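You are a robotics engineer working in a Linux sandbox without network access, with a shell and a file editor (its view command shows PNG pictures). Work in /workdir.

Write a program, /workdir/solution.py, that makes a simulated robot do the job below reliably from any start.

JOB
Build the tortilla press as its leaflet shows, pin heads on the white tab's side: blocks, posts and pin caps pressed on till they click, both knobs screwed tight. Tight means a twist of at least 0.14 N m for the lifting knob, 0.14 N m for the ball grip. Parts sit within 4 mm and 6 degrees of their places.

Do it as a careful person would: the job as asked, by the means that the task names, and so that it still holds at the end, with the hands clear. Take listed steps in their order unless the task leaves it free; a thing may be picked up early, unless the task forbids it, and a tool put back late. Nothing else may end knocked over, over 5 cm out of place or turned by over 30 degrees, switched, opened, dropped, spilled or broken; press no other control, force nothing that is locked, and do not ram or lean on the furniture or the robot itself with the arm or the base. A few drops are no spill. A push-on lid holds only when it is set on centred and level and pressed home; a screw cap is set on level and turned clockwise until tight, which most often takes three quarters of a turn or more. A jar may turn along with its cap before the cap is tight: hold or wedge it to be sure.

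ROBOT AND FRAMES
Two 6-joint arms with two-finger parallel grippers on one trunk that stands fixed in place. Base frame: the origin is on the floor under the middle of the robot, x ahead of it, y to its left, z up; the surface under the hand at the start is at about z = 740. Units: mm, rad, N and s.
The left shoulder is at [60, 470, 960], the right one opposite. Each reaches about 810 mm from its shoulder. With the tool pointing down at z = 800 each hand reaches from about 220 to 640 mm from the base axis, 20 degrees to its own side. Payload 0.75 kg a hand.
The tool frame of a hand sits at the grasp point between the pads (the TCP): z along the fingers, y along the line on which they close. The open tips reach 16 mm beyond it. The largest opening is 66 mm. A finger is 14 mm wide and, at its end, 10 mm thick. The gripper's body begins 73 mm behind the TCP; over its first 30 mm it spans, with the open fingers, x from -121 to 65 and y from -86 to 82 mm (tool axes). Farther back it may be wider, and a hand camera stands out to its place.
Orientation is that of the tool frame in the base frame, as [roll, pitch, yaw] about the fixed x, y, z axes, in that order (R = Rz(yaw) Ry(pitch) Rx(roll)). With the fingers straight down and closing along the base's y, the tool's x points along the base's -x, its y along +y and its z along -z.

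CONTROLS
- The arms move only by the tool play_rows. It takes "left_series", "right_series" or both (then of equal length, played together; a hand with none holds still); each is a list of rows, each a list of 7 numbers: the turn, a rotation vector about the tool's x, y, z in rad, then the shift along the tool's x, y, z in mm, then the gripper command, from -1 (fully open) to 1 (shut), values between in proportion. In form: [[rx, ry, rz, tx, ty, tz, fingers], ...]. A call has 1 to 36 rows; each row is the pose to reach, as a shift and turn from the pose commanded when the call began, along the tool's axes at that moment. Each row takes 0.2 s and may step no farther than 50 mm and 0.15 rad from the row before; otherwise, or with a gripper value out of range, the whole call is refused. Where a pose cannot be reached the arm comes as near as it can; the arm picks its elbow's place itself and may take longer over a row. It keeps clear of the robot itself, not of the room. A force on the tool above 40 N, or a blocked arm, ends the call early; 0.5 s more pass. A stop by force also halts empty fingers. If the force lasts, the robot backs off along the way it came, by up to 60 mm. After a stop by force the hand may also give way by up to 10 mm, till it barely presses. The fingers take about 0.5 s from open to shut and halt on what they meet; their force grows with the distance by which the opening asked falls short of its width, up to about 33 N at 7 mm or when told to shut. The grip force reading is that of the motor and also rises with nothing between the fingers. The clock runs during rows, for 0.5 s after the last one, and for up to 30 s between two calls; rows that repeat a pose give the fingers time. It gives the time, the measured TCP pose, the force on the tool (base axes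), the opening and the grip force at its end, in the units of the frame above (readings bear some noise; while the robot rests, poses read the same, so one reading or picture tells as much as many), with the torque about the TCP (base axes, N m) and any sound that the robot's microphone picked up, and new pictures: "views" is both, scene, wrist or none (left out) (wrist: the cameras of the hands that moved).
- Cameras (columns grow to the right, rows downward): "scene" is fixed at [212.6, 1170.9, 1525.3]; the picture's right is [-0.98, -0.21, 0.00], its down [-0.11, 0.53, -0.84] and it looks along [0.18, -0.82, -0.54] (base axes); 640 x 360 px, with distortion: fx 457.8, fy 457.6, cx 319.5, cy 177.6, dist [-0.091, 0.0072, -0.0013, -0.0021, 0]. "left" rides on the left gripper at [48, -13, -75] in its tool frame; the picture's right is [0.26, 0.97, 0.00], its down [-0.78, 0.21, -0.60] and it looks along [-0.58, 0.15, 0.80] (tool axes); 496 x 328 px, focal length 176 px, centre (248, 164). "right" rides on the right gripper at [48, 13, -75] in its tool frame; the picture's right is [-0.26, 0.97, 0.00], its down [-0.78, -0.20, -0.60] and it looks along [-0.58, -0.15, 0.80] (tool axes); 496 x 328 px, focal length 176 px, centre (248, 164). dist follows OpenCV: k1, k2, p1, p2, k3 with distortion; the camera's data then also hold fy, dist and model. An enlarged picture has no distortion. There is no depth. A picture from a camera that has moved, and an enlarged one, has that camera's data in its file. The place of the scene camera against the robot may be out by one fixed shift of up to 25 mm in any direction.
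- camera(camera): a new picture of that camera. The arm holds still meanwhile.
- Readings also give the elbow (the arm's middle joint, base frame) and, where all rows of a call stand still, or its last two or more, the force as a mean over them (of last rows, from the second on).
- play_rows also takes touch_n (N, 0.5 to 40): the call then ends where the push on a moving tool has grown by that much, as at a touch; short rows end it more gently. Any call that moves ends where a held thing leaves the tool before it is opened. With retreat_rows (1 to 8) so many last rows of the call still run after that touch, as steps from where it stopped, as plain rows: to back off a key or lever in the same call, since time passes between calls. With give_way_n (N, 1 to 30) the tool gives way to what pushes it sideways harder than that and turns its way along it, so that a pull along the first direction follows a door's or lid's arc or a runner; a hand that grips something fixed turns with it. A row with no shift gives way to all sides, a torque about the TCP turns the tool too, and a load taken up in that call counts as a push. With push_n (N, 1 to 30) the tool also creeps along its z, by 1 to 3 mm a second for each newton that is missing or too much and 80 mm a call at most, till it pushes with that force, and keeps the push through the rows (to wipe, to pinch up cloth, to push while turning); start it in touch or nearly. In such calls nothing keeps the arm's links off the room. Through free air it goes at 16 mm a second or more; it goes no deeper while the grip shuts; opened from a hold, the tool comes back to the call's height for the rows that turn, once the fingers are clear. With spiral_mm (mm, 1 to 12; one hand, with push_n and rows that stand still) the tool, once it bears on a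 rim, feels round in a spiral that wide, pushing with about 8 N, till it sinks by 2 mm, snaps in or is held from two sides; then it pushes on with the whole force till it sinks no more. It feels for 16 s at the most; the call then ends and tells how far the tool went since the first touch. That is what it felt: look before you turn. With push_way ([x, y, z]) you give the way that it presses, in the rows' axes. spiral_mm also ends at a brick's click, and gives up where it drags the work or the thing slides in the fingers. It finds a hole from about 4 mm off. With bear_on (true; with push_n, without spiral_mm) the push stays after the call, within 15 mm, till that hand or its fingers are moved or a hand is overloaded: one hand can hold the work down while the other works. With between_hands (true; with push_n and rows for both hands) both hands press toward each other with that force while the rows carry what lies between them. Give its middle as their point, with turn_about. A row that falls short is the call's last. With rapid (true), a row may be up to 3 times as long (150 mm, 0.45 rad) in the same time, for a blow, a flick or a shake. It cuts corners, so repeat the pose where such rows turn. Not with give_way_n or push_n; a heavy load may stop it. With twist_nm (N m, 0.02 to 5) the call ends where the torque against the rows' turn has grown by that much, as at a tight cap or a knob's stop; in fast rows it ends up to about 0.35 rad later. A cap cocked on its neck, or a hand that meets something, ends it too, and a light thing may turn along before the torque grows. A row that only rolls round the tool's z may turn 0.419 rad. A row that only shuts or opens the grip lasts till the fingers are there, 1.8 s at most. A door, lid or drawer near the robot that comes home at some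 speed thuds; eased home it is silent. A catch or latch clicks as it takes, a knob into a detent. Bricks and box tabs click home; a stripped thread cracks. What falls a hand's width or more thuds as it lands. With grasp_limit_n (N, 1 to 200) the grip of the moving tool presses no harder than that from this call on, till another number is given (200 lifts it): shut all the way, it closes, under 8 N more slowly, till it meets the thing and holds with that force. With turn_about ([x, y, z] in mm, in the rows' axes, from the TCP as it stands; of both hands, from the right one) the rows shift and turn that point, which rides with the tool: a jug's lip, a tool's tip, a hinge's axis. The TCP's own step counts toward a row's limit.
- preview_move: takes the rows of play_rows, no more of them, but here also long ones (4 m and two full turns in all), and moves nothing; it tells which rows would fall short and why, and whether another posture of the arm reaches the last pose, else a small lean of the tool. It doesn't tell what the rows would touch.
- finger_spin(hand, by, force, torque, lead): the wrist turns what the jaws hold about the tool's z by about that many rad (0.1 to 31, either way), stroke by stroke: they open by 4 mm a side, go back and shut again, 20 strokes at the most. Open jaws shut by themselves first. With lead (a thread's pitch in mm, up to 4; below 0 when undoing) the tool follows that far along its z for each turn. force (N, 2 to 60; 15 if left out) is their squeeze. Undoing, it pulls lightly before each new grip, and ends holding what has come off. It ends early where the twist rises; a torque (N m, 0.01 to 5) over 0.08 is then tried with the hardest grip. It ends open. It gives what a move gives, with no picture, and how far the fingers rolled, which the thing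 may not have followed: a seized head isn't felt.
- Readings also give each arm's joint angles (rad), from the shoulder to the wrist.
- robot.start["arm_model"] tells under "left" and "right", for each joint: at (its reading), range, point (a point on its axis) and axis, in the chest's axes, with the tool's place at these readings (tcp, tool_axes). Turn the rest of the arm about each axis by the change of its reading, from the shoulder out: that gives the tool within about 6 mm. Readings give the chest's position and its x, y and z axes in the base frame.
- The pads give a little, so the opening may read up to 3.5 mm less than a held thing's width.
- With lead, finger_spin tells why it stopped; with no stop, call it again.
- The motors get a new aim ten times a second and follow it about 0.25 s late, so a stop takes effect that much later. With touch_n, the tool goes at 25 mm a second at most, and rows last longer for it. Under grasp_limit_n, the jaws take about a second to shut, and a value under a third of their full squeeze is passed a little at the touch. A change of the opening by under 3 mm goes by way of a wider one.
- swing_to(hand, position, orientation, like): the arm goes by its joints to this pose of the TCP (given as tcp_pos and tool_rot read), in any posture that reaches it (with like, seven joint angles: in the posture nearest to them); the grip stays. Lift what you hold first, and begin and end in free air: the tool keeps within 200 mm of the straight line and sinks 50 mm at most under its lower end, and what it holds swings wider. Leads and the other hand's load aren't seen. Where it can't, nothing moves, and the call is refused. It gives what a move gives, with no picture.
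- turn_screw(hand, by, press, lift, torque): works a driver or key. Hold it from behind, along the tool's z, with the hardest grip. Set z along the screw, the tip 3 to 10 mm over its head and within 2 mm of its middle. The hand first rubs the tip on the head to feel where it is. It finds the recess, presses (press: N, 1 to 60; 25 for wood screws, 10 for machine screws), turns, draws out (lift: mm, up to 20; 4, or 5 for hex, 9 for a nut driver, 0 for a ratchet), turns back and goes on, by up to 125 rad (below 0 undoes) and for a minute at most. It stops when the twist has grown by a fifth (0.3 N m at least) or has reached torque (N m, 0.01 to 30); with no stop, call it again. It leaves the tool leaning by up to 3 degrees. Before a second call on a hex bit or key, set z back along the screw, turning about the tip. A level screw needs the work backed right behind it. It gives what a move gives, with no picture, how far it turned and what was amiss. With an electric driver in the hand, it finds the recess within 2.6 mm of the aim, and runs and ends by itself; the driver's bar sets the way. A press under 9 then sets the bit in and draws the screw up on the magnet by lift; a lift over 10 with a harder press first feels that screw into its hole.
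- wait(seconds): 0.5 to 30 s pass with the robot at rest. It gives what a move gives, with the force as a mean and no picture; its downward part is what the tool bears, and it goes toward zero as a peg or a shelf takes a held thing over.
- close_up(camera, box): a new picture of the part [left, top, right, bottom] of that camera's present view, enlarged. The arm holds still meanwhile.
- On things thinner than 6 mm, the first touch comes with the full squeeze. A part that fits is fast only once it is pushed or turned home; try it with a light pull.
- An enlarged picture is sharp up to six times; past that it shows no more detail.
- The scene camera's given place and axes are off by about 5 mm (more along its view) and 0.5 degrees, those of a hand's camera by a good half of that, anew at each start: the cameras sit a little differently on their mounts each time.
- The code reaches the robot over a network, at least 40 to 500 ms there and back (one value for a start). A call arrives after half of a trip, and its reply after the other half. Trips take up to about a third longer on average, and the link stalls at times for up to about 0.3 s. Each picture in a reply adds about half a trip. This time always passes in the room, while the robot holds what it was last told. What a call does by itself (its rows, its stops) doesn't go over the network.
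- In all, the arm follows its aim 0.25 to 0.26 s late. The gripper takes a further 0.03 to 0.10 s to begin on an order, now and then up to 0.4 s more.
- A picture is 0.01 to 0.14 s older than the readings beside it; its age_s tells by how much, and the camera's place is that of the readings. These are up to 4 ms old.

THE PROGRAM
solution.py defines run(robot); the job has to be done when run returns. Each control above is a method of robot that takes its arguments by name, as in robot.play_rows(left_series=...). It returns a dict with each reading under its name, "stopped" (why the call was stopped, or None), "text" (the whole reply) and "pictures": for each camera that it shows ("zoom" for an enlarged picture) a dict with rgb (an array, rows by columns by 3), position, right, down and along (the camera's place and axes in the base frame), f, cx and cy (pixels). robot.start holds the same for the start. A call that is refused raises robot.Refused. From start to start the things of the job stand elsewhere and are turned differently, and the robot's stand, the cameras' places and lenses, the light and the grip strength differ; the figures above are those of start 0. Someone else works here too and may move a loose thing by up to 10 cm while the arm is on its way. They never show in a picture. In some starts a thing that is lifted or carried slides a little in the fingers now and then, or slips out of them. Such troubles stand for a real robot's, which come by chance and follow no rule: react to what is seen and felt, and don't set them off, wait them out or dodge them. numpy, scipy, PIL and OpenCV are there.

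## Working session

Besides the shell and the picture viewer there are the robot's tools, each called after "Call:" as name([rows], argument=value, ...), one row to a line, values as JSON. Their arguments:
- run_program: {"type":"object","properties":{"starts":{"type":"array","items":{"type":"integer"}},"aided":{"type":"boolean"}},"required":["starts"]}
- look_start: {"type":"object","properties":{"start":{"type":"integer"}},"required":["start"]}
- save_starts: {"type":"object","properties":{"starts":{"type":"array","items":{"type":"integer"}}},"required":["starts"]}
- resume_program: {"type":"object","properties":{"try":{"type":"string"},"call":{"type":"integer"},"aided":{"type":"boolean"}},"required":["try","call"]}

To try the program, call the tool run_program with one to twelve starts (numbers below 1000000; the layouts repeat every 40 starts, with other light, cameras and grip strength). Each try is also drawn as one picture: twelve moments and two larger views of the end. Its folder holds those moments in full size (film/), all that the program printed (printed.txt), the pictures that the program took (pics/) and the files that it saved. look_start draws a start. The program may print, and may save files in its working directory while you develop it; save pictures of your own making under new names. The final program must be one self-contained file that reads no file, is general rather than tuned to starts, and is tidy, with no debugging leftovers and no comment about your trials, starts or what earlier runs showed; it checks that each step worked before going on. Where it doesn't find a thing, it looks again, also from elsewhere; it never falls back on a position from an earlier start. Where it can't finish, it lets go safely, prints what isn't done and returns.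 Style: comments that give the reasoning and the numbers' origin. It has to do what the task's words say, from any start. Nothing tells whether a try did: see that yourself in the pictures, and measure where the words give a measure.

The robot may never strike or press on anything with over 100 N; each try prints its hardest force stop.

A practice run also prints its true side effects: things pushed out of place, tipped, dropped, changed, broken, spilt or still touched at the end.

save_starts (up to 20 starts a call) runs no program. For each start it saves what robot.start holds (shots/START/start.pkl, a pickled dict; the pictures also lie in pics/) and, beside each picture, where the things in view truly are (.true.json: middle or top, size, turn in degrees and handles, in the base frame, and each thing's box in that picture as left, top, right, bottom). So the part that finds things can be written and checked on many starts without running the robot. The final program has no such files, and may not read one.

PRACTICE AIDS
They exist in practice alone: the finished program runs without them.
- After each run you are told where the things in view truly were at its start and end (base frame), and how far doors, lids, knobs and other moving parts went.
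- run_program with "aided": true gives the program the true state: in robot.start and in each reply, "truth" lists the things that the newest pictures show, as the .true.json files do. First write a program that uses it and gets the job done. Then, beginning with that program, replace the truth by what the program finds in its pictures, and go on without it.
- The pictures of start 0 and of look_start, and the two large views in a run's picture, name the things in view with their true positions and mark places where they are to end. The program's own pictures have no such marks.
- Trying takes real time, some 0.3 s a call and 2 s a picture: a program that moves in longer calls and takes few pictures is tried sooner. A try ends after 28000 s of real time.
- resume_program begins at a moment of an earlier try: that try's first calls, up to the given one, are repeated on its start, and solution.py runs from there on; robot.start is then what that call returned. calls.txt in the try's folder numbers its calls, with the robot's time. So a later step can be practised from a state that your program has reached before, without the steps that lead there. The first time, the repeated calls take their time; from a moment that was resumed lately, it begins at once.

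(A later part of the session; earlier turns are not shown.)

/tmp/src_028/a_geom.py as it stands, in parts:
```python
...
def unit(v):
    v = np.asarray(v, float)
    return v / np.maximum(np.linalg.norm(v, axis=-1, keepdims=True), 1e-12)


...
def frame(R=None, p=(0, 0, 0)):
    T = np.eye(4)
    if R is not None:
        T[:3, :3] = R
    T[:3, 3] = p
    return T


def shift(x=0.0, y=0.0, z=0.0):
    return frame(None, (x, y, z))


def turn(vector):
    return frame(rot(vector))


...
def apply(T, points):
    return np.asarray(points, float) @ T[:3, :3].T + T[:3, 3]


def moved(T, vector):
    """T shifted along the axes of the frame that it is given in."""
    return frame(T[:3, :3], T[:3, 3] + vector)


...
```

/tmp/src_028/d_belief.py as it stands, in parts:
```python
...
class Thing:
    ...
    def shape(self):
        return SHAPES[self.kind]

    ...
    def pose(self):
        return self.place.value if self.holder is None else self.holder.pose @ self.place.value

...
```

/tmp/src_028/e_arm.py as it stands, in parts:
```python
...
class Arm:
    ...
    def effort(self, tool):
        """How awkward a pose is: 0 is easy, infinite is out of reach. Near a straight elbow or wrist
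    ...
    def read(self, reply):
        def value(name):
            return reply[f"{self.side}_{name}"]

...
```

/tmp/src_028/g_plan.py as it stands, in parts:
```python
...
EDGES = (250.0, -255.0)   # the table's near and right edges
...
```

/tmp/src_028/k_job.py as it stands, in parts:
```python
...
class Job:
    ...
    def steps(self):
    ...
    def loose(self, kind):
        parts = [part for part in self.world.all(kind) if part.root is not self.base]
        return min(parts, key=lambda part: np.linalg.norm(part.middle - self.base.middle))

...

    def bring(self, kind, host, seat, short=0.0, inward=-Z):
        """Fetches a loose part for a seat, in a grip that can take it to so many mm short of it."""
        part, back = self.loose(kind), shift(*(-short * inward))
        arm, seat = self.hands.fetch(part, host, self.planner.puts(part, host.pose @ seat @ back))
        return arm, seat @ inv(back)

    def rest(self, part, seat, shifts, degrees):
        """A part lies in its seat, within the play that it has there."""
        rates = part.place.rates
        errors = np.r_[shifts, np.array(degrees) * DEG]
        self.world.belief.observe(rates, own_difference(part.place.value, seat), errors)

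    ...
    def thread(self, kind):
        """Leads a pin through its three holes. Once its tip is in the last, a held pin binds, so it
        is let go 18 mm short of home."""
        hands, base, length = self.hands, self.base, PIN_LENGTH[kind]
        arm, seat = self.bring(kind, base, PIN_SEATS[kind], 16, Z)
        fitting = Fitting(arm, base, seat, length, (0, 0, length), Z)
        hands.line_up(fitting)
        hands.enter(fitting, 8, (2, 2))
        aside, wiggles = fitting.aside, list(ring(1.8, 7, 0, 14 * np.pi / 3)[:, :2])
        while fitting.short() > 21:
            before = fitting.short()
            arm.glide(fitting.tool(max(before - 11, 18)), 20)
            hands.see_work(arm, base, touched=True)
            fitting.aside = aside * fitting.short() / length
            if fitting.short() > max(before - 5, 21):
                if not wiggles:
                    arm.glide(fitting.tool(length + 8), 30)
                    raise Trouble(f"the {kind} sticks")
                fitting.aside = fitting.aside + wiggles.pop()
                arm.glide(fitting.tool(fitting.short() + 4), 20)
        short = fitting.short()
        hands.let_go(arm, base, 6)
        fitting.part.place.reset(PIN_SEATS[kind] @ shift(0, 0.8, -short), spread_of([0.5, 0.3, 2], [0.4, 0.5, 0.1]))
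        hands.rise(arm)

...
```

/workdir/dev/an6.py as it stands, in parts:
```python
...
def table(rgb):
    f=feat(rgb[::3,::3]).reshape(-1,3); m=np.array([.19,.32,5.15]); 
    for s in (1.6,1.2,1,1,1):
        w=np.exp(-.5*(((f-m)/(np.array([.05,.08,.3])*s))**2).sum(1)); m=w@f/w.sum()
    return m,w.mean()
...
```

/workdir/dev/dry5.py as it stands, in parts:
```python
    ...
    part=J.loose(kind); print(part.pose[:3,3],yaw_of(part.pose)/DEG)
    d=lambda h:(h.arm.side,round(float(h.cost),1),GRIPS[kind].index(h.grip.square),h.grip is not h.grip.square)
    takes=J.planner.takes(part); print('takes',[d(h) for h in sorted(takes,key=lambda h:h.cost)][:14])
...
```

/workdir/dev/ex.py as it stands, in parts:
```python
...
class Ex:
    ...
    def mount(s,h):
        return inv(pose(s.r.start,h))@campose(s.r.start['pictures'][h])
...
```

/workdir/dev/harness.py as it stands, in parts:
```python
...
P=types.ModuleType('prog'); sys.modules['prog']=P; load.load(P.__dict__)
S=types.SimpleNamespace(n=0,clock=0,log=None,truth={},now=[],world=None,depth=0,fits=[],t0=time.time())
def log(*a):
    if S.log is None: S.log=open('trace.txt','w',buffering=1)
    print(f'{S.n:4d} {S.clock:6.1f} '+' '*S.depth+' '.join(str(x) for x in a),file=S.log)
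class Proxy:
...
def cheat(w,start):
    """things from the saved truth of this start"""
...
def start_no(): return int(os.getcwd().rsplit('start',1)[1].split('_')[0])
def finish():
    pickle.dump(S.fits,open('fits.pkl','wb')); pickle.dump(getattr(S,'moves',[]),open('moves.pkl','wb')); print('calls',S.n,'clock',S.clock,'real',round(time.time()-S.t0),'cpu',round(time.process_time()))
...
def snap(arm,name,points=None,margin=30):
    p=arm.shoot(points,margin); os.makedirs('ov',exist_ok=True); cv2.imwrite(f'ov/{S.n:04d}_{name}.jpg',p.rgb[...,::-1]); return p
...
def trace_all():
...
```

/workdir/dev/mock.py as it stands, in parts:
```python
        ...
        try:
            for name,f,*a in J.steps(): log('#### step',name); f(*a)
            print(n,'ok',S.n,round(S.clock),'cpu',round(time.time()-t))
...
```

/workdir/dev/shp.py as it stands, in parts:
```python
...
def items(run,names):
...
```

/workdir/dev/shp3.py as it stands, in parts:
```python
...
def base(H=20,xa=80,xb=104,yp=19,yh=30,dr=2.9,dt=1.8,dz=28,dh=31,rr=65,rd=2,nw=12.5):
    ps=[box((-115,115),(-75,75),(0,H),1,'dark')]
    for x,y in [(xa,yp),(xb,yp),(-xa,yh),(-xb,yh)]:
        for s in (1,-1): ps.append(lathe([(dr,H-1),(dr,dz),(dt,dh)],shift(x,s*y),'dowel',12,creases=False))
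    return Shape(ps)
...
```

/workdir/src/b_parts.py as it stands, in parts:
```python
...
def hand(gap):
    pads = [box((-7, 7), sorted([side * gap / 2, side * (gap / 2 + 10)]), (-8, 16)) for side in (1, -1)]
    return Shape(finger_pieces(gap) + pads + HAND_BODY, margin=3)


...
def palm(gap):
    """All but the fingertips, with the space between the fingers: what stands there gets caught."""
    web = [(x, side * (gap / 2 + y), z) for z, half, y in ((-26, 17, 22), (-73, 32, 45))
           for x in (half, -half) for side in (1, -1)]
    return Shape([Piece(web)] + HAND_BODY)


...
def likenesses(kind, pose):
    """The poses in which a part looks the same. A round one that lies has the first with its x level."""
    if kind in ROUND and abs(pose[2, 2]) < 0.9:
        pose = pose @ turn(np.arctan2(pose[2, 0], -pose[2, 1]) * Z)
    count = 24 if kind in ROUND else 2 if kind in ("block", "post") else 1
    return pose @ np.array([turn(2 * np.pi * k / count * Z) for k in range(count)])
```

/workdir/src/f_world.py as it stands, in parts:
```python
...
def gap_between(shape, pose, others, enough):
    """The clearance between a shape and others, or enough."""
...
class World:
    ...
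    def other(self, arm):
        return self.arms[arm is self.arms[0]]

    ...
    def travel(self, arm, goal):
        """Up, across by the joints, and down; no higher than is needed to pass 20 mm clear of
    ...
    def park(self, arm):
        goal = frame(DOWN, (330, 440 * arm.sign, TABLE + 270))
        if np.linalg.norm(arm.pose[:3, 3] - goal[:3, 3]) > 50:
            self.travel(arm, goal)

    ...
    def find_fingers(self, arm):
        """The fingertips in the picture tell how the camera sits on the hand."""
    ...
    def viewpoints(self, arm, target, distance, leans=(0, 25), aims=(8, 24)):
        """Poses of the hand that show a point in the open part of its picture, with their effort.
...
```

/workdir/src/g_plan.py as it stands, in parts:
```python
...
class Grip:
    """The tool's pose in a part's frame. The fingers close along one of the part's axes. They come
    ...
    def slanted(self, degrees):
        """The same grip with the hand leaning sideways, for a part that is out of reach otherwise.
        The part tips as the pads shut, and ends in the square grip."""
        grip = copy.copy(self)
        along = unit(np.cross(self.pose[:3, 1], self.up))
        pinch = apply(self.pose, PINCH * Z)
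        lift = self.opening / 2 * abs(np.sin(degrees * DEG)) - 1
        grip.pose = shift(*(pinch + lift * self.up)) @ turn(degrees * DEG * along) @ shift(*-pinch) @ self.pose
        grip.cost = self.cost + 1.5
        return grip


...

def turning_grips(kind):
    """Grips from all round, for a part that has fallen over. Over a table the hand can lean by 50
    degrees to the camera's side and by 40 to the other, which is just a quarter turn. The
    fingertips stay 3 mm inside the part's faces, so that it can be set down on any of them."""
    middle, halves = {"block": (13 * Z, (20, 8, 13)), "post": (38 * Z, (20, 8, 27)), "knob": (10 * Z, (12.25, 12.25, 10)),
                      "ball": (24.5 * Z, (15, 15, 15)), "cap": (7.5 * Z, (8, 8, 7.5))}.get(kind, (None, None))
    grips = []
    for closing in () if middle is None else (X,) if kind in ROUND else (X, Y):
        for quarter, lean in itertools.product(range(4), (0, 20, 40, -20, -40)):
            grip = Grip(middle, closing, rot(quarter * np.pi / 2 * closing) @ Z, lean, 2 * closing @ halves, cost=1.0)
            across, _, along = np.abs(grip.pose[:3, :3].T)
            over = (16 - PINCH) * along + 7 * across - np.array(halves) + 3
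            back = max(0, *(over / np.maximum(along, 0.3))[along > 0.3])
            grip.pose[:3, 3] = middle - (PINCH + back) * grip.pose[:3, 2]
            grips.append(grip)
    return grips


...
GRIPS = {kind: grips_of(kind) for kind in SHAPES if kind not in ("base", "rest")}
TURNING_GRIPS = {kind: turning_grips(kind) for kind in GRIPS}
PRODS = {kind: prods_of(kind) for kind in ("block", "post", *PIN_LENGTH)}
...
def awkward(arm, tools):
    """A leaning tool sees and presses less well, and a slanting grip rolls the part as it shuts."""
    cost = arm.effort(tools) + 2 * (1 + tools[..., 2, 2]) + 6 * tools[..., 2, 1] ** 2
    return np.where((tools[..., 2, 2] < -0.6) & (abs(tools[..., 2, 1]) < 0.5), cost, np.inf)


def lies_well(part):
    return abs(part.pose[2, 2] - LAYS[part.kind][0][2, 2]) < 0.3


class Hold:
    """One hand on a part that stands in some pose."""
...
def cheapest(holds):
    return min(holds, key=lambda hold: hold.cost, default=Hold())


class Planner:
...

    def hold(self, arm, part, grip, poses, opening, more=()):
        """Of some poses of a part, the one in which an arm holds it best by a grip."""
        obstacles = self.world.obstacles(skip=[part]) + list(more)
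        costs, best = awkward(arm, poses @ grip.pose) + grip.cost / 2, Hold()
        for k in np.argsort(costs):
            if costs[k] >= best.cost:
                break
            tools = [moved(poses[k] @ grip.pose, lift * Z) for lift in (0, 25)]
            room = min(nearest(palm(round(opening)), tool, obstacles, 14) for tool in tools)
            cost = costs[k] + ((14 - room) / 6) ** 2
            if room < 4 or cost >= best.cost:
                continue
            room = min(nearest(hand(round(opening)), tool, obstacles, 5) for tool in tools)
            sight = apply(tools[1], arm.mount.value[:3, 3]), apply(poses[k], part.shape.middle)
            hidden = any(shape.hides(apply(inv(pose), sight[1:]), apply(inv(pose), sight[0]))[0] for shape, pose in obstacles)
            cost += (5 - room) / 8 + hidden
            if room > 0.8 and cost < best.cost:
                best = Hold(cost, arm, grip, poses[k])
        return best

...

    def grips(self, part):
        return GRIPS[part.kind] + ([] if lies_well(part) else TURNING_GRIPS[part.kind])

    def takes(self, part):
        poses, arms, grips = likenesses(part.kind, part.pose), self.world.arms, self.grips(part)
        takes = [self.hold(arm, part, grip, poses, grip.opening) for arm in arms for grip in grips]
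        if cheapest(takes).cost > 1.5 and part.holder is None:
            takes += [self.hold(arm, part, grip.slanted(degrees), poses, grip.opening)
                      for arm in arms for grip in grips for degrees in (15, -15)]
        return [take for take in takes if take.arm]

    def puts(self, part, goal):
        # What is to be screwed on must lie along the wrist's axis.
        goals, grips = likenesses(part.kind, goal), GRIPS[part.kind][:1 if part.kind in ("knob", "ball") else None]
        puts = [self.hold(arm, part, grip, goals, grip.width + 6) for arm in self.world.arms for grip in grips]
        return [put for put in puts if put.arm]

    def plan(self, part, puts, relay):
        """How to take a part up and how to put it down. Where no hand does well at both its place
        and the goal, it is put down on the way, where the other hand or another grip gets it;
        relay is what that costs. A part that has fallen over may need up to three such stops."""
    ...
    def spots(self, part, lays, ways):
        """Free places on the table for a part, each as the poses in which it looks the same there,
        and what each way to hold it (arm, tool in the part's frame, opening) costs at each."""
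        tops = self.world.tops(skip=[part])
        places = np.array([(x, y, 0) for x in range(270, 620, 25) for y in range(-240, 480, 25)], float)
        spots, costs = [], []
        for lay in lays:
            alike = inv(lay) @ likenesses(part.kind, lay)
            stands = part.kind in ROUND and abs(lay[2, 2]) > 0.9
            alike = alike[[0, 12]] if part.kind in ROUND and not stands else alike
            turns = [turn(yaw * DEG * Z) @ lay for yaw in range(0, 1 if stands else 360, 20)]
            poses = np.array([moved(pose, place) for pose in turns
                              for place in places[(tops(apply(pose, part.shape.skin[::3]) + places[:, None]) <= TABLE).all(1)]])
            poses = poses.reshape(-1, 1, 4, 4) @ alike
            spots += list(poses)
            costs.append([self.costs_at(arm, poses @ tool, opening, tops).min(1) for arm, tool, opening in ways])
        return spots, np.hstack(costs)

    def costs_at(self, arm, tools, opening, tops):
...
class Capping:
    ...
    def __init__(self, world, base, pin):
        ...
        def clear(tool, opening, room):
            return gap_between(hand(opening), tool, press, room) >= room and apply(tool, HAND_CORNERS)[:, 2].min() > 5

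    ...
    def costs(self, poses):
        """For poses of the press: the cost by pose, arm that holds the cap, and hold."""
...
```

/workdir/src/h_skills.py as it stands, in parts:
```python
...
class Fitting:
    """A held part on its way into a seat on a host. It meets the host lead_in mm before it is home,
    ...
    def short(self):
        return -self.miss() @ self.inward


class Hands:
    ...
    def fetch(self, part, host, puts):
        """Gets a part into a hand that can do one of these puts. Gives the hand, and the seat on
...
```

```bash
cd /workdir; python3 - <<'EOF'
p='src/g_plan.py'; s=open(p).read()
s=s.replace("lift = self.opening / 2 * abs(np.sin(degrees * DEG)) - 1","lift = (self.opening / 2 + 10) * abs(np.sin(degrees * DEG)) - 1.5")
s=s.replace('''def turning_grips(kind):
    """Grips from all round, for a part that has fallen over. Over a table the hand can lean by 50
    degrees to the camera's side and by 40 to the other, which is just a quarter turn. The
    fingertips stay 3 mm inside the part's faces, so that it can be set down on any of them."""
''','''def spare_grips(kind):
    """Grips that only move a part on the table: on a pin's shank, on the lever's ends, and from all
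    round on what may have fallen over. Over a table the hand can lean by 50 degrees to the camera's
    side and by 40 to the other, which is just a quarter turn. The fingertips stay 3 mm inside the
    part's faces, so that it can be set down on any of them."""
    if kind in ("lever", *PIN_LENGTH):
        ways = [(x * X + 4 * Z, Y, Z, 20) for x in (70, -75)] if kind == "lever" else [((0, 3.5, 27), X, -Y, 8)]
        return [Grip(point, side * closing, up, lean, width, cost=3.0) for point, closing, up, width in ways
                for side in (1, -1) for lean in (0, 24, 42, -24)]
''')
s=s.replace("TURNING_GRIPS = {kind: turning_grips(kind) for kind in GRIPS}","ALL_GRIPS = {kind: grips + spare_grips(kind) for kind, grips in GRIPS.items()}")
s=s.replace('''    def grips(self, part):
        return GRIPS[part.kind] + ([] if lies_well(part) else TURNING_GRIPS[part.kind])

''','')
s=s.replace("self.grips(part)","ALL_GRIPS[part.kind]")
s=s.replace("for degrees in (15, -15)]","for degrees in (12, -12, 22, -22)]")
s=s.replace("grip.cost = self.cost + 1.5","grip.cost = self.cost + abs(degrees) / 8")
s=s.replace('''            costs.append([self.costs_at(arm, poses @ tool, opening, tops).min(1) for arm, tool, opening in ways])''','''            # What is dropped near an edge may fall off the table.
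            risk = np.clip(1 - (apply(poses[0, 0], part.shape.middle)[:2] - EDGES).min() / 120, 0, 1) ** 2
            costs.append([risk + self.costs_at(arm, poses @ tool, opening, tops).min(1) for arm, tool, opening in ways])''')
s=s.replace("risk = np.clip(1 - (apply(poses[0, 0], part.shape.middle)[:2] - EDGES).min() / 120, 0, 1) ** 2","risk = np.clip(1 - (poses[:, 0, :2] @ np.r_[part.shape.middle, 1] - EDGES).min(1) / 120, 0, 1) ** 2")
open(p,'w').write(s)
EOF
sed -i 's/GRIPS\[kind\].index/ALL_GRIPS[kind].index/' dev/dry5.py
cd dev; (python3 mock.py 0 1 2 3 4 5 6 7 8 9 > /tmp/m1.txt 2>&1 & python3 mock.py 10 11 12 13 14 15 16 17 18 19 > /tmp/m2.txt 2>&1; wait); grep -hE "^[0-9]|Trouble:|Error" /tmp/m1.txt /tmp/m2.txt; grep -c "OUT OF" /tmp/mock/*.txt | grep -v :0
```

```text
Still running in the background as job /tmp/bash_jobs.1000/908401a1017f (pid 5334).
```

```bash
cat /tmp/bash_jobs.1000/908401a1017f/stdout; grep -h " plan " /tmp/mock/{2,9,10,13}.txt | grep -E "lever|pin" | cut -c1-150; grep -h "OUT OF" -B3 /tmp/mock/4.txt | head -20 | cut -c1-200
```

```text
prog.Trouble: no hand can push the long pin
0 ok 370 812 cpu 72
1 ok 390 846 cpu 82
2 ok 373 827 cpu 73
3 ok 379 820 cpu 68
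4 ok 388 863 cpu 101
5 ok 367 785 cpu 74
6 ok 369 814 cpu 84
7 ok 379 803 cpu 53
8 cap the long pin
9 ok 355 777 cpu 74
10 ok 383 861 cpu 72
11 ok 354 764 cpu 73
12 ok 372 779 cpu 63
13 ok 355 763 cpu 71
14 ok 347 757 cpu 46
15 ok 335 720 cpu 66
16 ok 372 794 cpu 59
17 ok 342 741 cpu 82
18 ok 332 702 cpu 104
19 ok 358 788 cpu 71
/tmp/mock/4.txt:2
/tmp/mock/8.txt:3
  85  183.0  plan long pin12 right width 17  1.3/0 > 0.0/3 [296.2 -86.7 748.5]z[ 0.64 -0.76 -0.05] False cpu 1.0
  97  209.2  plan long pin12 left width 17  0.4/9 > 1.4/12 [352.8 191.  774. ]z[ 1.   -0.02  0.  ] True cpu 0.5
 182  380.8 plan lever11 right width 20 slant 4.1/32 > 0.9/24 [295. -65. 740.]z[0. 0. 1.] False cpu 1.5
 194  407.6 plan lever11 left width 20  3.0/12 > 0.2/12 [405.3 108.5 802.3]z[-0. -0.  1.] True cpu 1.6
 208  442.8  plan short pin13 right width 17  0.1/0 > 1.0/0 [360.4   6.8 812. ]z[ 1.   -0.02  0.  ] True cpu 0.3
  85  183.4  plan long pin12 right width 8  2.2/15 > 1.5/3 [283.6 -33.6 748.5]z[ 0.98 -0.17 -0.05] False cpu 1.2
  97  210.8  plan long pin12 left width 17  0.4/3 > 1.3/0 [371.6 210.  773.9]z[1.   0.02 0.  ] True cpu 0.8
 184  396.8 plan lever11 left width 20 slant 3.0/22 > 0.1/0 [426.9 129.4 802.3]z[-0.  0.  1.] True cpu 1.2
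 197  424.2  plan short pin13 right width 17  0.1/0 > 1.5/15 [385.6  26.3 811.9]z[1.   0.02 0.  ] True cpu 0.4
 111  249.4  plan long pin12 right width 17  2.3/12 > 0.0/9 [308.6 -33.6 748.5]z[ 0.98 -0.17 -0.05] False cpu 0.8
 123  275.2  plan long pin12 left width 17  0.4/3 > 1.3/0 [400.4 201.9 774. ]z[ 1.   -0.04  0.  ] True cpu 0.9
 210  454.8 plan lever11 left width 20 slant 3.0/25 > 0.2/12 [451.4 118.5 802.3]z[-0.  0.  1.] True cpu 1.1
 223  481.8  plan short pin13 right width 17  0.3/12 > 1.2/12 [404.7  17.6 812. ]z[ 1.   -0.04  0.  ] True cpu 0.3
  84  180.2  plan long pin12 left width 17  1.2/19 > 1.6/12 [343.3 257.7 774. ]z[ 0.98 -0.19  0.  ] True cpu 1.1
 170  347.0 plan lever11 left width 20 slant 3.3/32 > 0.6/24 [380.8 167.4 802.3]z[-0.  0.  1.] True cpu 1.1
 183  374.0  plan short pin13 right width 17  0.4/12 > 1.5/19 [319.   74.9 812. ]z[ 0.98 -0.19  0.  ] True cpu 0.7
 128  288.4  glide left [379.7 -84.8 788.4]z[ 0.39 -0.23 -0.89] True left [ 0.  -0.1  0.1] F [-0.1  0.7 -1.3] 
 128  288.4  line_up  Fitting
 128  288.4   travel  left [568.5  44.3 810.4]z[ 0.41  0.02 -0.91]
 129  288.4    OUT OF REACH left [569.57  43.01 816.75] [ 0.79  1.29  0.24 -0.32  1.32 -2.27]
 130  291.0   OUT OF REACH left [570.3   42.23 791.87] [ 0.79  1.33  0.24 -0.32  1.28 -2.25]
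```

```bash
cd /workdir; python3 - <<'EOF'
p='src/g_plan.py'; s=open(p).read()
s=s.replace('''    def puts(self, part, goal):
''','''    def puts(self, part, goal, before):
        """Ways to hold a part at a goal, to which it comes from so far off (a vector)."""
''')
s=s.replace('''        puts = [self.hold(arm, part, grip, goals, grip.width + 6) for arm in self.world.arms for grip in grips]
        return [put for put in puts if put.arm]''','''        puts = [self.hold(arm, part, grip, goals, grip.width + 6) for arm in self.world.arms for grip in grips]
        puts = [put for put in puts if put.arm]
        for put in puts:
            tool = put.pose @ put.grip.pose
            put.cost += max(0, put.arm.effort(moved(tool, before)) - put.arm.effort(tool))
        return [put for put in puts if np.isfinite(put.cost)]''')
s=s.replace('''            return gap_between(hand(opening), tool, press, room) >= room and apply(tool, HAND_CORNERS)[:, 2].min() > 5''','''            return (gap_between(hand(opening), tool, press, room) >= room and gap_between(palm(opening), tool, press, 6) >= 6
                    and apply(tool, HAND_CORNERS)[:, 2].min() > 5)''')
open(p,'w').write(s)
p='src/k_job.py'; s=open(p).read()
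s=s.replace('''        part, back = self.loose(kind), shift(*(-short * inward))
        arm, seat = self.hands.fetch(part, host, self.planner.puts(part, host.pose @ seat @ back))''','''        part, back = self.loose(kind), shift(*(-short * inward))
        before = -(host.pose @ seat)[:3, :3] @ inward * PIN_LENGTH.get(kind, 30)
        arm, seat = self.hands.fetch(part, host, self.planner.puts(part, host.pose @ seat @ back, before))''')
open(p,'w').write(s)
EOF
cd dev; (python3 mock.py 4 > /tmp/m1.txt 2>&1 & python3 mock.py 8 > /tmp/m2.txt 2>&1; wait); grep -hE "^[0-9]|Trouble:|Error" /tmp/m1.txt /tmp/m2.txt;  grep -hE " plan .*(pin|cap|ball)|OUT OF|slide_press|reach " /tmp/mock/{4,8}.txt | cut -c1-150
```

```text
prog.Trouble: no hand can take the long pin to its place
4 push the long pin in
8 ok 386 820 cpu 83
  98  215.4  plan long pin12 right width 17  0.5/12 > 0.0/9 [ 343.8 -118.3  748.5]z[-0.64  0.76 -0.05] False cpu 1.2
 110  243.2  plan long pin12 left width 17  0.8/27 > 1.7/24 [410.8  30.1 773.9]z[-1. -0.  0.] True cpu 0.8
 129  285.4  reach  Hold base8 [0. 1. 0.]
 217  456.2  plan short pin13 right width 17  0.3/12 > 0.0/8 [294.5 -60.5 748.5]z[ 0.98 -0.17 -0.07] False cpu 1.1
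 229  481.4  plan short pin13 left width 17  0.4/8 > 1.0/12 [399.8 214.2 811.9]z[-1. -0.  0.] True cpu 0.6
 246  520.2  reach  Hold base8 [0. 1. 0.]
 252  532.4 slide_press 
 260  550.8 plan cap18 right width 16  0.9/34 > 0.3/34 [ 476.5 -193.8  748. ]z[-0.87  0.5   0.  ] False cpu 1.7
 272  580.6 plan cap18 right width 16  0.3/24 > 1.1/28 [317.8 -69.9 774. ]z[-1. -0. -0.] True cpu 0.6
 280  602.0 reach  Hold base8 [0. 1. 0.] alone=False
 292  627.2 plan cap19 right width 16  0.5/12 > 0.0/12 [ 442.4 -133.   748. ]z[ 0.34 -0.94  0.  ] False cpu 1.0
 304  654.0 plan cap19 right width 16  0.2/12 > 0.8/19 [328.8 114.1 812. ]z[-1. -0. -0.] True cpu 0.5
 313  676.0 reach  Hold base8 [0. 1. 0.] alone=False
 325  702.0 plan ball21 right width 30  0.2/24 > 0.2/24 [ 420. -140.  740.]z[0. 0. 1.] False cpu 1.1
 337  731.4 plan ball21 right width 30  0.0/0 > 0.0/0 [356.9 -90.3 822.3]z[-0. -0.  1.] True cpu 1.0
```

```bash
cd /workdir; python3 - <<'EOF'
p='src/g_plan.py'; s=open(p).read()
s=s.replace('''        """Ways to hold a part at a goal, to which it comes from so far off (a vector)."""
''','')
s=s.replace('''        puts = [self.hold(arm, part, grip, goals, grip.width + 6) for arm in self.world.arms for grip in grips]
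        puts = [put for put in puts if put.arm]
        for put in puts:
            tool = put.pose @ put.grip.pose
            put.cost += max(0, put.arm.effort(moved(tool, before)) - put.arm.effort(tool))
        return [put for put in puts if np.isfinite(put.cost)]''','''        puts = [self.hold(arm, part, grip, goals, grip.width + 6, before=before) for arm in self.world.arms for grip in grips]
        return [put for put in puts if put.arm]''')
s=s.replace('''    def hold(self, arm, part, grip, poses, opening, more=()):
        """Of some poses of a part, the one in which an arm holds it best by a grip."""
        obstacles = self.world.obstacles(skip=[part]) + list(more)
        costs, best = awkward(arm, poses @ grip.pose) + grip.cost / 2, Hold()
''','''    def hold(self, arm, part, grip, poses, opening, more=(), before=40 * Z):
        """Of some poses of a part, the one in which an arm holds it best by a grip. The hand must
        also reach a place before it, from which it comes."""
        obstacles, best = self.world.obstacles(skip=[part]) + list(more), Hold()
        costs = awkward(arm, np.array([np.eye(4), shift(*before)])[:, None] @ poses @ grip.pose).max(0) + grip.cost / 2
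''')
open(p,'w').write(s)
EOF
cd dev; (python3 mock.py 4 > /tmp/m1.txt 2>&1 & python3 mock.py 8 > /tmp/m2.txt 2>&1; wait); grep -hE "^[0-9]|Trouble:|Error" /tmp/m1.txt /tmp/m2.txt;  grep -hE " plan .*(pin)|OUT OF" /tmp/mock/{4,8}.txt | cut -c1-150
```

```text
prog.Trouble: no hand can take the long pin to its place
4 push the long pin in
8 ok 386 820 cpu 101
  98  215.4  plan long pin12 right width 17  0.6/12 > 0.0/9 [ 343.8 -118.3  748.5]z[-0.64  0.76 -0.05] False cpu 1.5
 110  243.2  plan long pin12 left width 17  0.8/27 > 1.7/24 [410.8  30.1 773.9]z[-1. -0.  0.] True cpu 0.6
 217  456.2  plan short pin13 right width 17  0.3/12 > 0.0/8 [294.5 -60.5 748.5]z[ 0.98 -0.17 -0.07] False cpu 1.3
 229  481.4  plan short pin13 left width 17  0.4/8 > 1.0/12 [399.8 214.2 811.9]z[-1. -0.  0.] True cpu 0.9
```

```bash
cd /workdir; sed -i 's/(abs(tools\[..., 2, 1\]) < 0.5)/(abs(tools[..., 2, 1]) < 0.6)/' src/g_plan.py; cd dev; python3 dry5.py "4:long pin" 2>&1 | tail -24 | cut -c1-250;  grep -hE " plan .*(pin)|OUT OF" /tmp/mock/x.txt | cut -c1-150
```

```text
4 no hand can take the long pin to its place
[464.51 -47.83 758.  ] -96.0
takes [('right', 0.3, 9, False), ('right', 0.5, 10, False), ('right', 0.7, 8, False), ('right', 0.9, 11, False), ('left', 1.2, 11, False), ('left', 1.5, 9, False), ('right', 1.7, 21, False), ('right', 1.7, 19, False), ('right', 2.2, 16, False), ('rig
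Traceback (most recent call last):
  File "/workdir/dev/dry5.py", line 18, in <module>
    puts=J.planner.puts(part,J.base.pose@seat); print('puts',[d(h) for h in sorted(puts,key=lambda h:h.cost)][:14])
TypeError: Planner.puts() missing 1 required positional argument: 'before'
```

```bash
cd /workdir; cat > /tmp/d.py <<'EOF'
s=open('/workdir/dev/dry5.py').read()
exec(s[:s.index("    d=lambda")]+'''
    goal=J.base.pose@PIN_SEATS[kind]@shift(z=-16); before=-goal[:3,2]*86; obstacles=w.obstacles(skip=[part]); names=[t.kind for t in w.things if t is not part]
    for arm in w.arms:
        for i,g in enumerate(GRIPS[kind]):
          for k in (0,1,2,-1,-2):
            T=likenesses(kind,goal)[k]@g.pose; c=awkward(arm,T); c2=awkward(arm,moved(T,before))
            if np.isfinite(c+c2): print(arm.side,i,k,round(float(c),1),round(float(c2),1),[(n,round(float(gap_between(palm(25),T,[o],9)),1),round(float(gap_between(hand(25),T,[o],9)),1)) for n,o in zip(names,obstacles) if gap_between(hand(25),T,[o],9)<9])
''')
EOF
cd dev; python3 /tmp/d.py "4:long pin" | cut -c1-150 | tail -50
```

```text
4 no hand can take the long pin to its place
[464.51 -47.83 758.  ] -96.0
left 1 2 1.9 1.9 [('base', 9.0, -4.4), ('plate', -4.5, -7.0)]
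left 2 1 0.6 0.8 [('base', 8.9, 0.4), ('plate', 2.8, -3.3)]
left 2 2 2.9 2.1 [('base', 6.2, -4.4), ('plate', -8.6, -8.6)]
left 3 0 0.3 1.4 [('base', 8.6, 0.4), ('plate', 8.1, -0.9)]
left 3 1 0.9 0.8 [('base', 4.0, -0.9), ('plate', -1.7, -4.6)]
left 4 0 0.5 0.7 [('base', 2.7, -2.3), ('plate', 4.8, -0.9)]
left 4 1 1.1 1.0 [('base', 1.4, -2.1), ('plate', -6.1, -6.3)]
left 4 2 3.6 3.2 [('base', -2.3, -4.4), ('disc', 3.9, 3.9), ('plate', -16.6, -16.6)]
left 13 2 1.9 1.9 [('base', 9.0, -4.4), ('plate', -4.5, -7.7)]
left 14 1 0.6 0.8 [('base', 8.9, 0.4), ('plate', 2.8, -2.4)]
left 14 2 2.9 2.1 [('base', 6.2, -4.4), ('plate', -8.6, -8.6)]
left 15 0 0.3 1.4 [('base', 8.6, 2.3), ('plate', 8.1, -0.2)]
left 15 1 0.9 0.8 [('base', 4.0, -0.6), ('plate', -1.7, -4.5)]
right 3 -2 2.7 2.9 [('base', 1.8, -4.4), ('plate', 9.0, 1.4)]
right 4 -2 2.8 2.8 [('base', -2.3, -4.4), ('plate', 9.0, 1.4)]
right 15 -2 2.7 2.9 [('base', 1.8, -4.4), ('plate', 9.0, 1.4)]
```

```bash
cd /workdir; python3 - <<'EOF'
p='src/k_job.py'; s=open(p).read()
a=s.index('    def bring('); b=s.index('    def rest(')
s=s[:a]+'''    def bring(self, kind, host, seat):
        part = self.loose(kind)
        return self.hands.fetch(part, host, self.planner.puts(part, host.pose @ seat, 40 * Z))

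'''+s[b:]
s=s.replace('''        is let go 18 mm short of home."""
        hands, base, length = self.hands, self.base, PIN_LENGTH[kind]
        arm, seat = self.bring(kind, base, PIN_SEATS[kind], 16, Z)
        fitting = Fitting(arm, base, seat, length, (0, 0, length), Z)
''','''        is let go 18 mm short of home, or sooner where the hand has no room."""
        hands, base, length, pin = self.hands, self.base, PIN_LENGTH[kind], self.loose(kind)
        for stop in (18, 24, 30):
            puts = self.planner.puts(pin, base.pose @ PIN_SEATS[kind] @ shift(z=2 - stop), (stop - length - 10) * base.pose[:3, 1])
            if cheapest(puts).cost < 3:
                break
        arm, seat = hands.fetch(pin, base, puts)
        fitting = Fitting(arm, base, seat @ shift(z=stop - 2), length, (0, 0, length), Z)
''')
s=s.replace("while fitting.short() > 21:","while fitting.short() > stop + 3:").replace("max(before - 11, 18)","max(before - 11, stop)").replace("max(before - 5, 21)","max(before - 5, stop + 3)")
open(p,'w').write(s)
EOF
cd dev; (python3 mock.py 4 > /tmp/m1.txt 2>&1 & python3 mock.py 3 > /tmp/m2.txt 2>&1; wait); grep -hE "^[0-9]|Trouble:|Error" /tmp/m1.txt /tmp/m2.txt;  grep -hE " plan .*(pin)|OUT OF" /tmp/mock/{4,3}.txt | cut -c1-150
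```

```text
prog.Trouble: no hand can take the long pin to its place
4 push the long pin in
3 ok 379 820 cpu 84
 110  228.4  plan long pin12 right width 17  1.3/0 > 0.0/3 [308.6 -33.6 748.5]z[ 0.98 -0.17 -0.05] False cpu 1.5
 122  254.2  plan long pin12 left width 17  0.4/3 > 1.3/0 [353.8 192.9 773.9]z[ 1.   -0.02  0.  ] True cpu 1.0
 220  453.0  plan short pin13 right width 17  0.2/0 > 1.0/0 [361.4   8.7 811.9]z[ 1.   -0.02  0.  ] True cpu 0.6
```

```bash
cd /workdir; python3 - <<'EOF'
p='src/k_job.py'; s=open(p).read()
a=s.index('        is let go 18 mm short of home, or'); b=s.index('        fitting = Fitting(arm, base, seat @ shift(z=stop - 2)')
s=s[:a]+'''        is let go 18 mm short of home."""
        hands, base, length, pin, stop = self.hands, self.base, PIN_LENGTH[kind], self.loose(kind), 18
        puts = self.planner.puts(pin, base.pose @ PIN_SEATS[kind] @ shift(z=-stop), (stop - length - 8) * base.pose[:3, 1])
        arm, seat = hands.fetch(pin, base, puts)
'''+s[b:].replace("shift(z=stop - 2)","shift(z=stop)")
open(p,'w').write(s)
p='src/g_plan.py'; s=open(p).read()
s=s.replace('''            cost += (5 - room) / 8 + hidden
            if room > 0.8 and cost < best.cost:''','''            # A fingertip that may graze something is a last resort.
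            cost += (5 - room) / 8 + 3 * max(1 - room, 0) + hidden
            if room > -1 and cost < best.cost:''')
open(p,'w').write(s)
EOF
cd dev; (python3 mock.py 4 > /tmp/m1.txt 2>&1 & python3 mock.py 8 > /tmp/m2.txt 2>&1; wait); grep -hE "^[0-9]|Trouble:|Error" /tmp/m1.txt /tmp/m2.txt;  grep -hE " plan .*(pin)|OUT OF" /tmp/mock/{4,8}.txt | cut -c1-150
```

```text
4 ok 394 887 cpu 121
8 ok 391 839 cpu 124
 109  239.2  plan long pin12 right width 17  0.3/12 > 0.0/9 [381.4 -71.4 748.5]z[-0.98  0.17 -0.05] False cpu 1.8
 121  268.4  plan long pin12 left width 17  0.8/37 > 3.8/34 [488.7  40.1 774. ]z[-1.   -0.05  0.  ] True cpu 1.2
 216  455.4  plan short pin13 right width 17  0.6/12 > 0.1/16 [319.5 -35.5 748.5]z[ 0.98 -0.17 -0.07] False cpu 1.6
 228  480.6  plan short pin13 left width 17  0.6/4 > 1.0/0 [468.1 223.4 812. ]z[-1.   -0.05  0.  ] True cpu 1.1
  99  223.2  plan long pin12 right width 17  0.6/12 > 0.0/9 [ 343.8 -118.3  748.5]z[-0.64  0.76 -0.05] False cpu 1.5
 111  251.0  plan long pin12 left width 17  0.8/27 > 1.7/24 [412.8  30.1 773.9]z[-1. -0.  0.] True cpu 0.8
 218  464.0  plan short pin13 right width 17  0.3/12 > 0.0/8 [294.5 -60.5 748.5]z[ 0.98 -0.17 -0.07] False cpu 1.5
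 230  489.2  plan short pin13 left width 17  0.4/8 > 1.0/12 [401.8 214.2 811.9]z[-1. -0.  0.] True cpu 0.9
```

```bash
cd /workdir; cat >> dev/harness.py <<'EOF'
def collect(w):
    """survey poses, with mosaics from which close-ups can be made offline"""
    data=[]; L,R=w.arms; robot=w.link.robot
    for arm,x,y in ((L,350,110),(L,570,110),(L,570,390),(L,350,390),(R,350,110),(R,350,-110),(R,570,-110)):
        w.park(w.other(arm)); lean=(0 if x<450 else 20)*P.DEG
        Rm=P.DOWN@P.rot(-lean*P.Y); sight=P.unit([-np.sin(13*P.DEG),0,np.cos(13*P.DEG)])
        tool=P.frame(Rm,np.array([x,y,740])-Rm@(arm.mount.value[:3,3]+330*sight))
        log('view',arm.side,short(tool),arm.effort(tool)); w.travel(arm,tool); reply={k:v for k,v in w.link.reply.items() if k!='pictures'}
        pics=[robot.close_up(camera=arm.side,box=b) for b in [[0,0,496,328]]+[[124*i,82*j,124*i+124,82*j+82] for j in (0,1) for i in range(4)]]
        data.append(dict(side=arm.side,target=(x,y),reply=reply,pics=[p['pictures']['zoom'] for p in pics],truth=pics[0].get('truth')))
    pickle.dump(dict(start=robot.start,views=data),open('survey.pkl','wb'))
EOF
cat > solution.py <<'EOF'
import sys; sys.path.insert(0,'/workdir/dev')
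from harness import *
from prog import *
def run(robot):
    trace_all()
    J=Job(Proxy(robot)); w=S.world=J.world; cheat(w,start_no()%40); H=J.hands; base=J.base=w.all('base')[0]
    collect(w)
    for a in w.arms: w.park(a)
    for a in w.arms[::-1]:
        H.go(a,w.viewpoints(a,np.array([400,100*a.sign,750]),260)[0][1]); w.find_fingers(a); w.see(a,base)
    for name,f,*a in J.steps():
        try: log('#### step',name); f(*a); log('clicked',w.link.clicked); snap(min(w.arms,key=lambda x:x.pose[2,3]),'end')
        except Exception as e:
            print(name,repr(e)); log(traceback.format_exc(limit=-3))
            for x in w.arms: snap(x,'fail')
            break
    finish()
EOF
free -m
```

```text
               total        used        free      shared  buff/cache   available
Mem:            3987         352        3600          13         255        3634
Swap:              0           0           0
```

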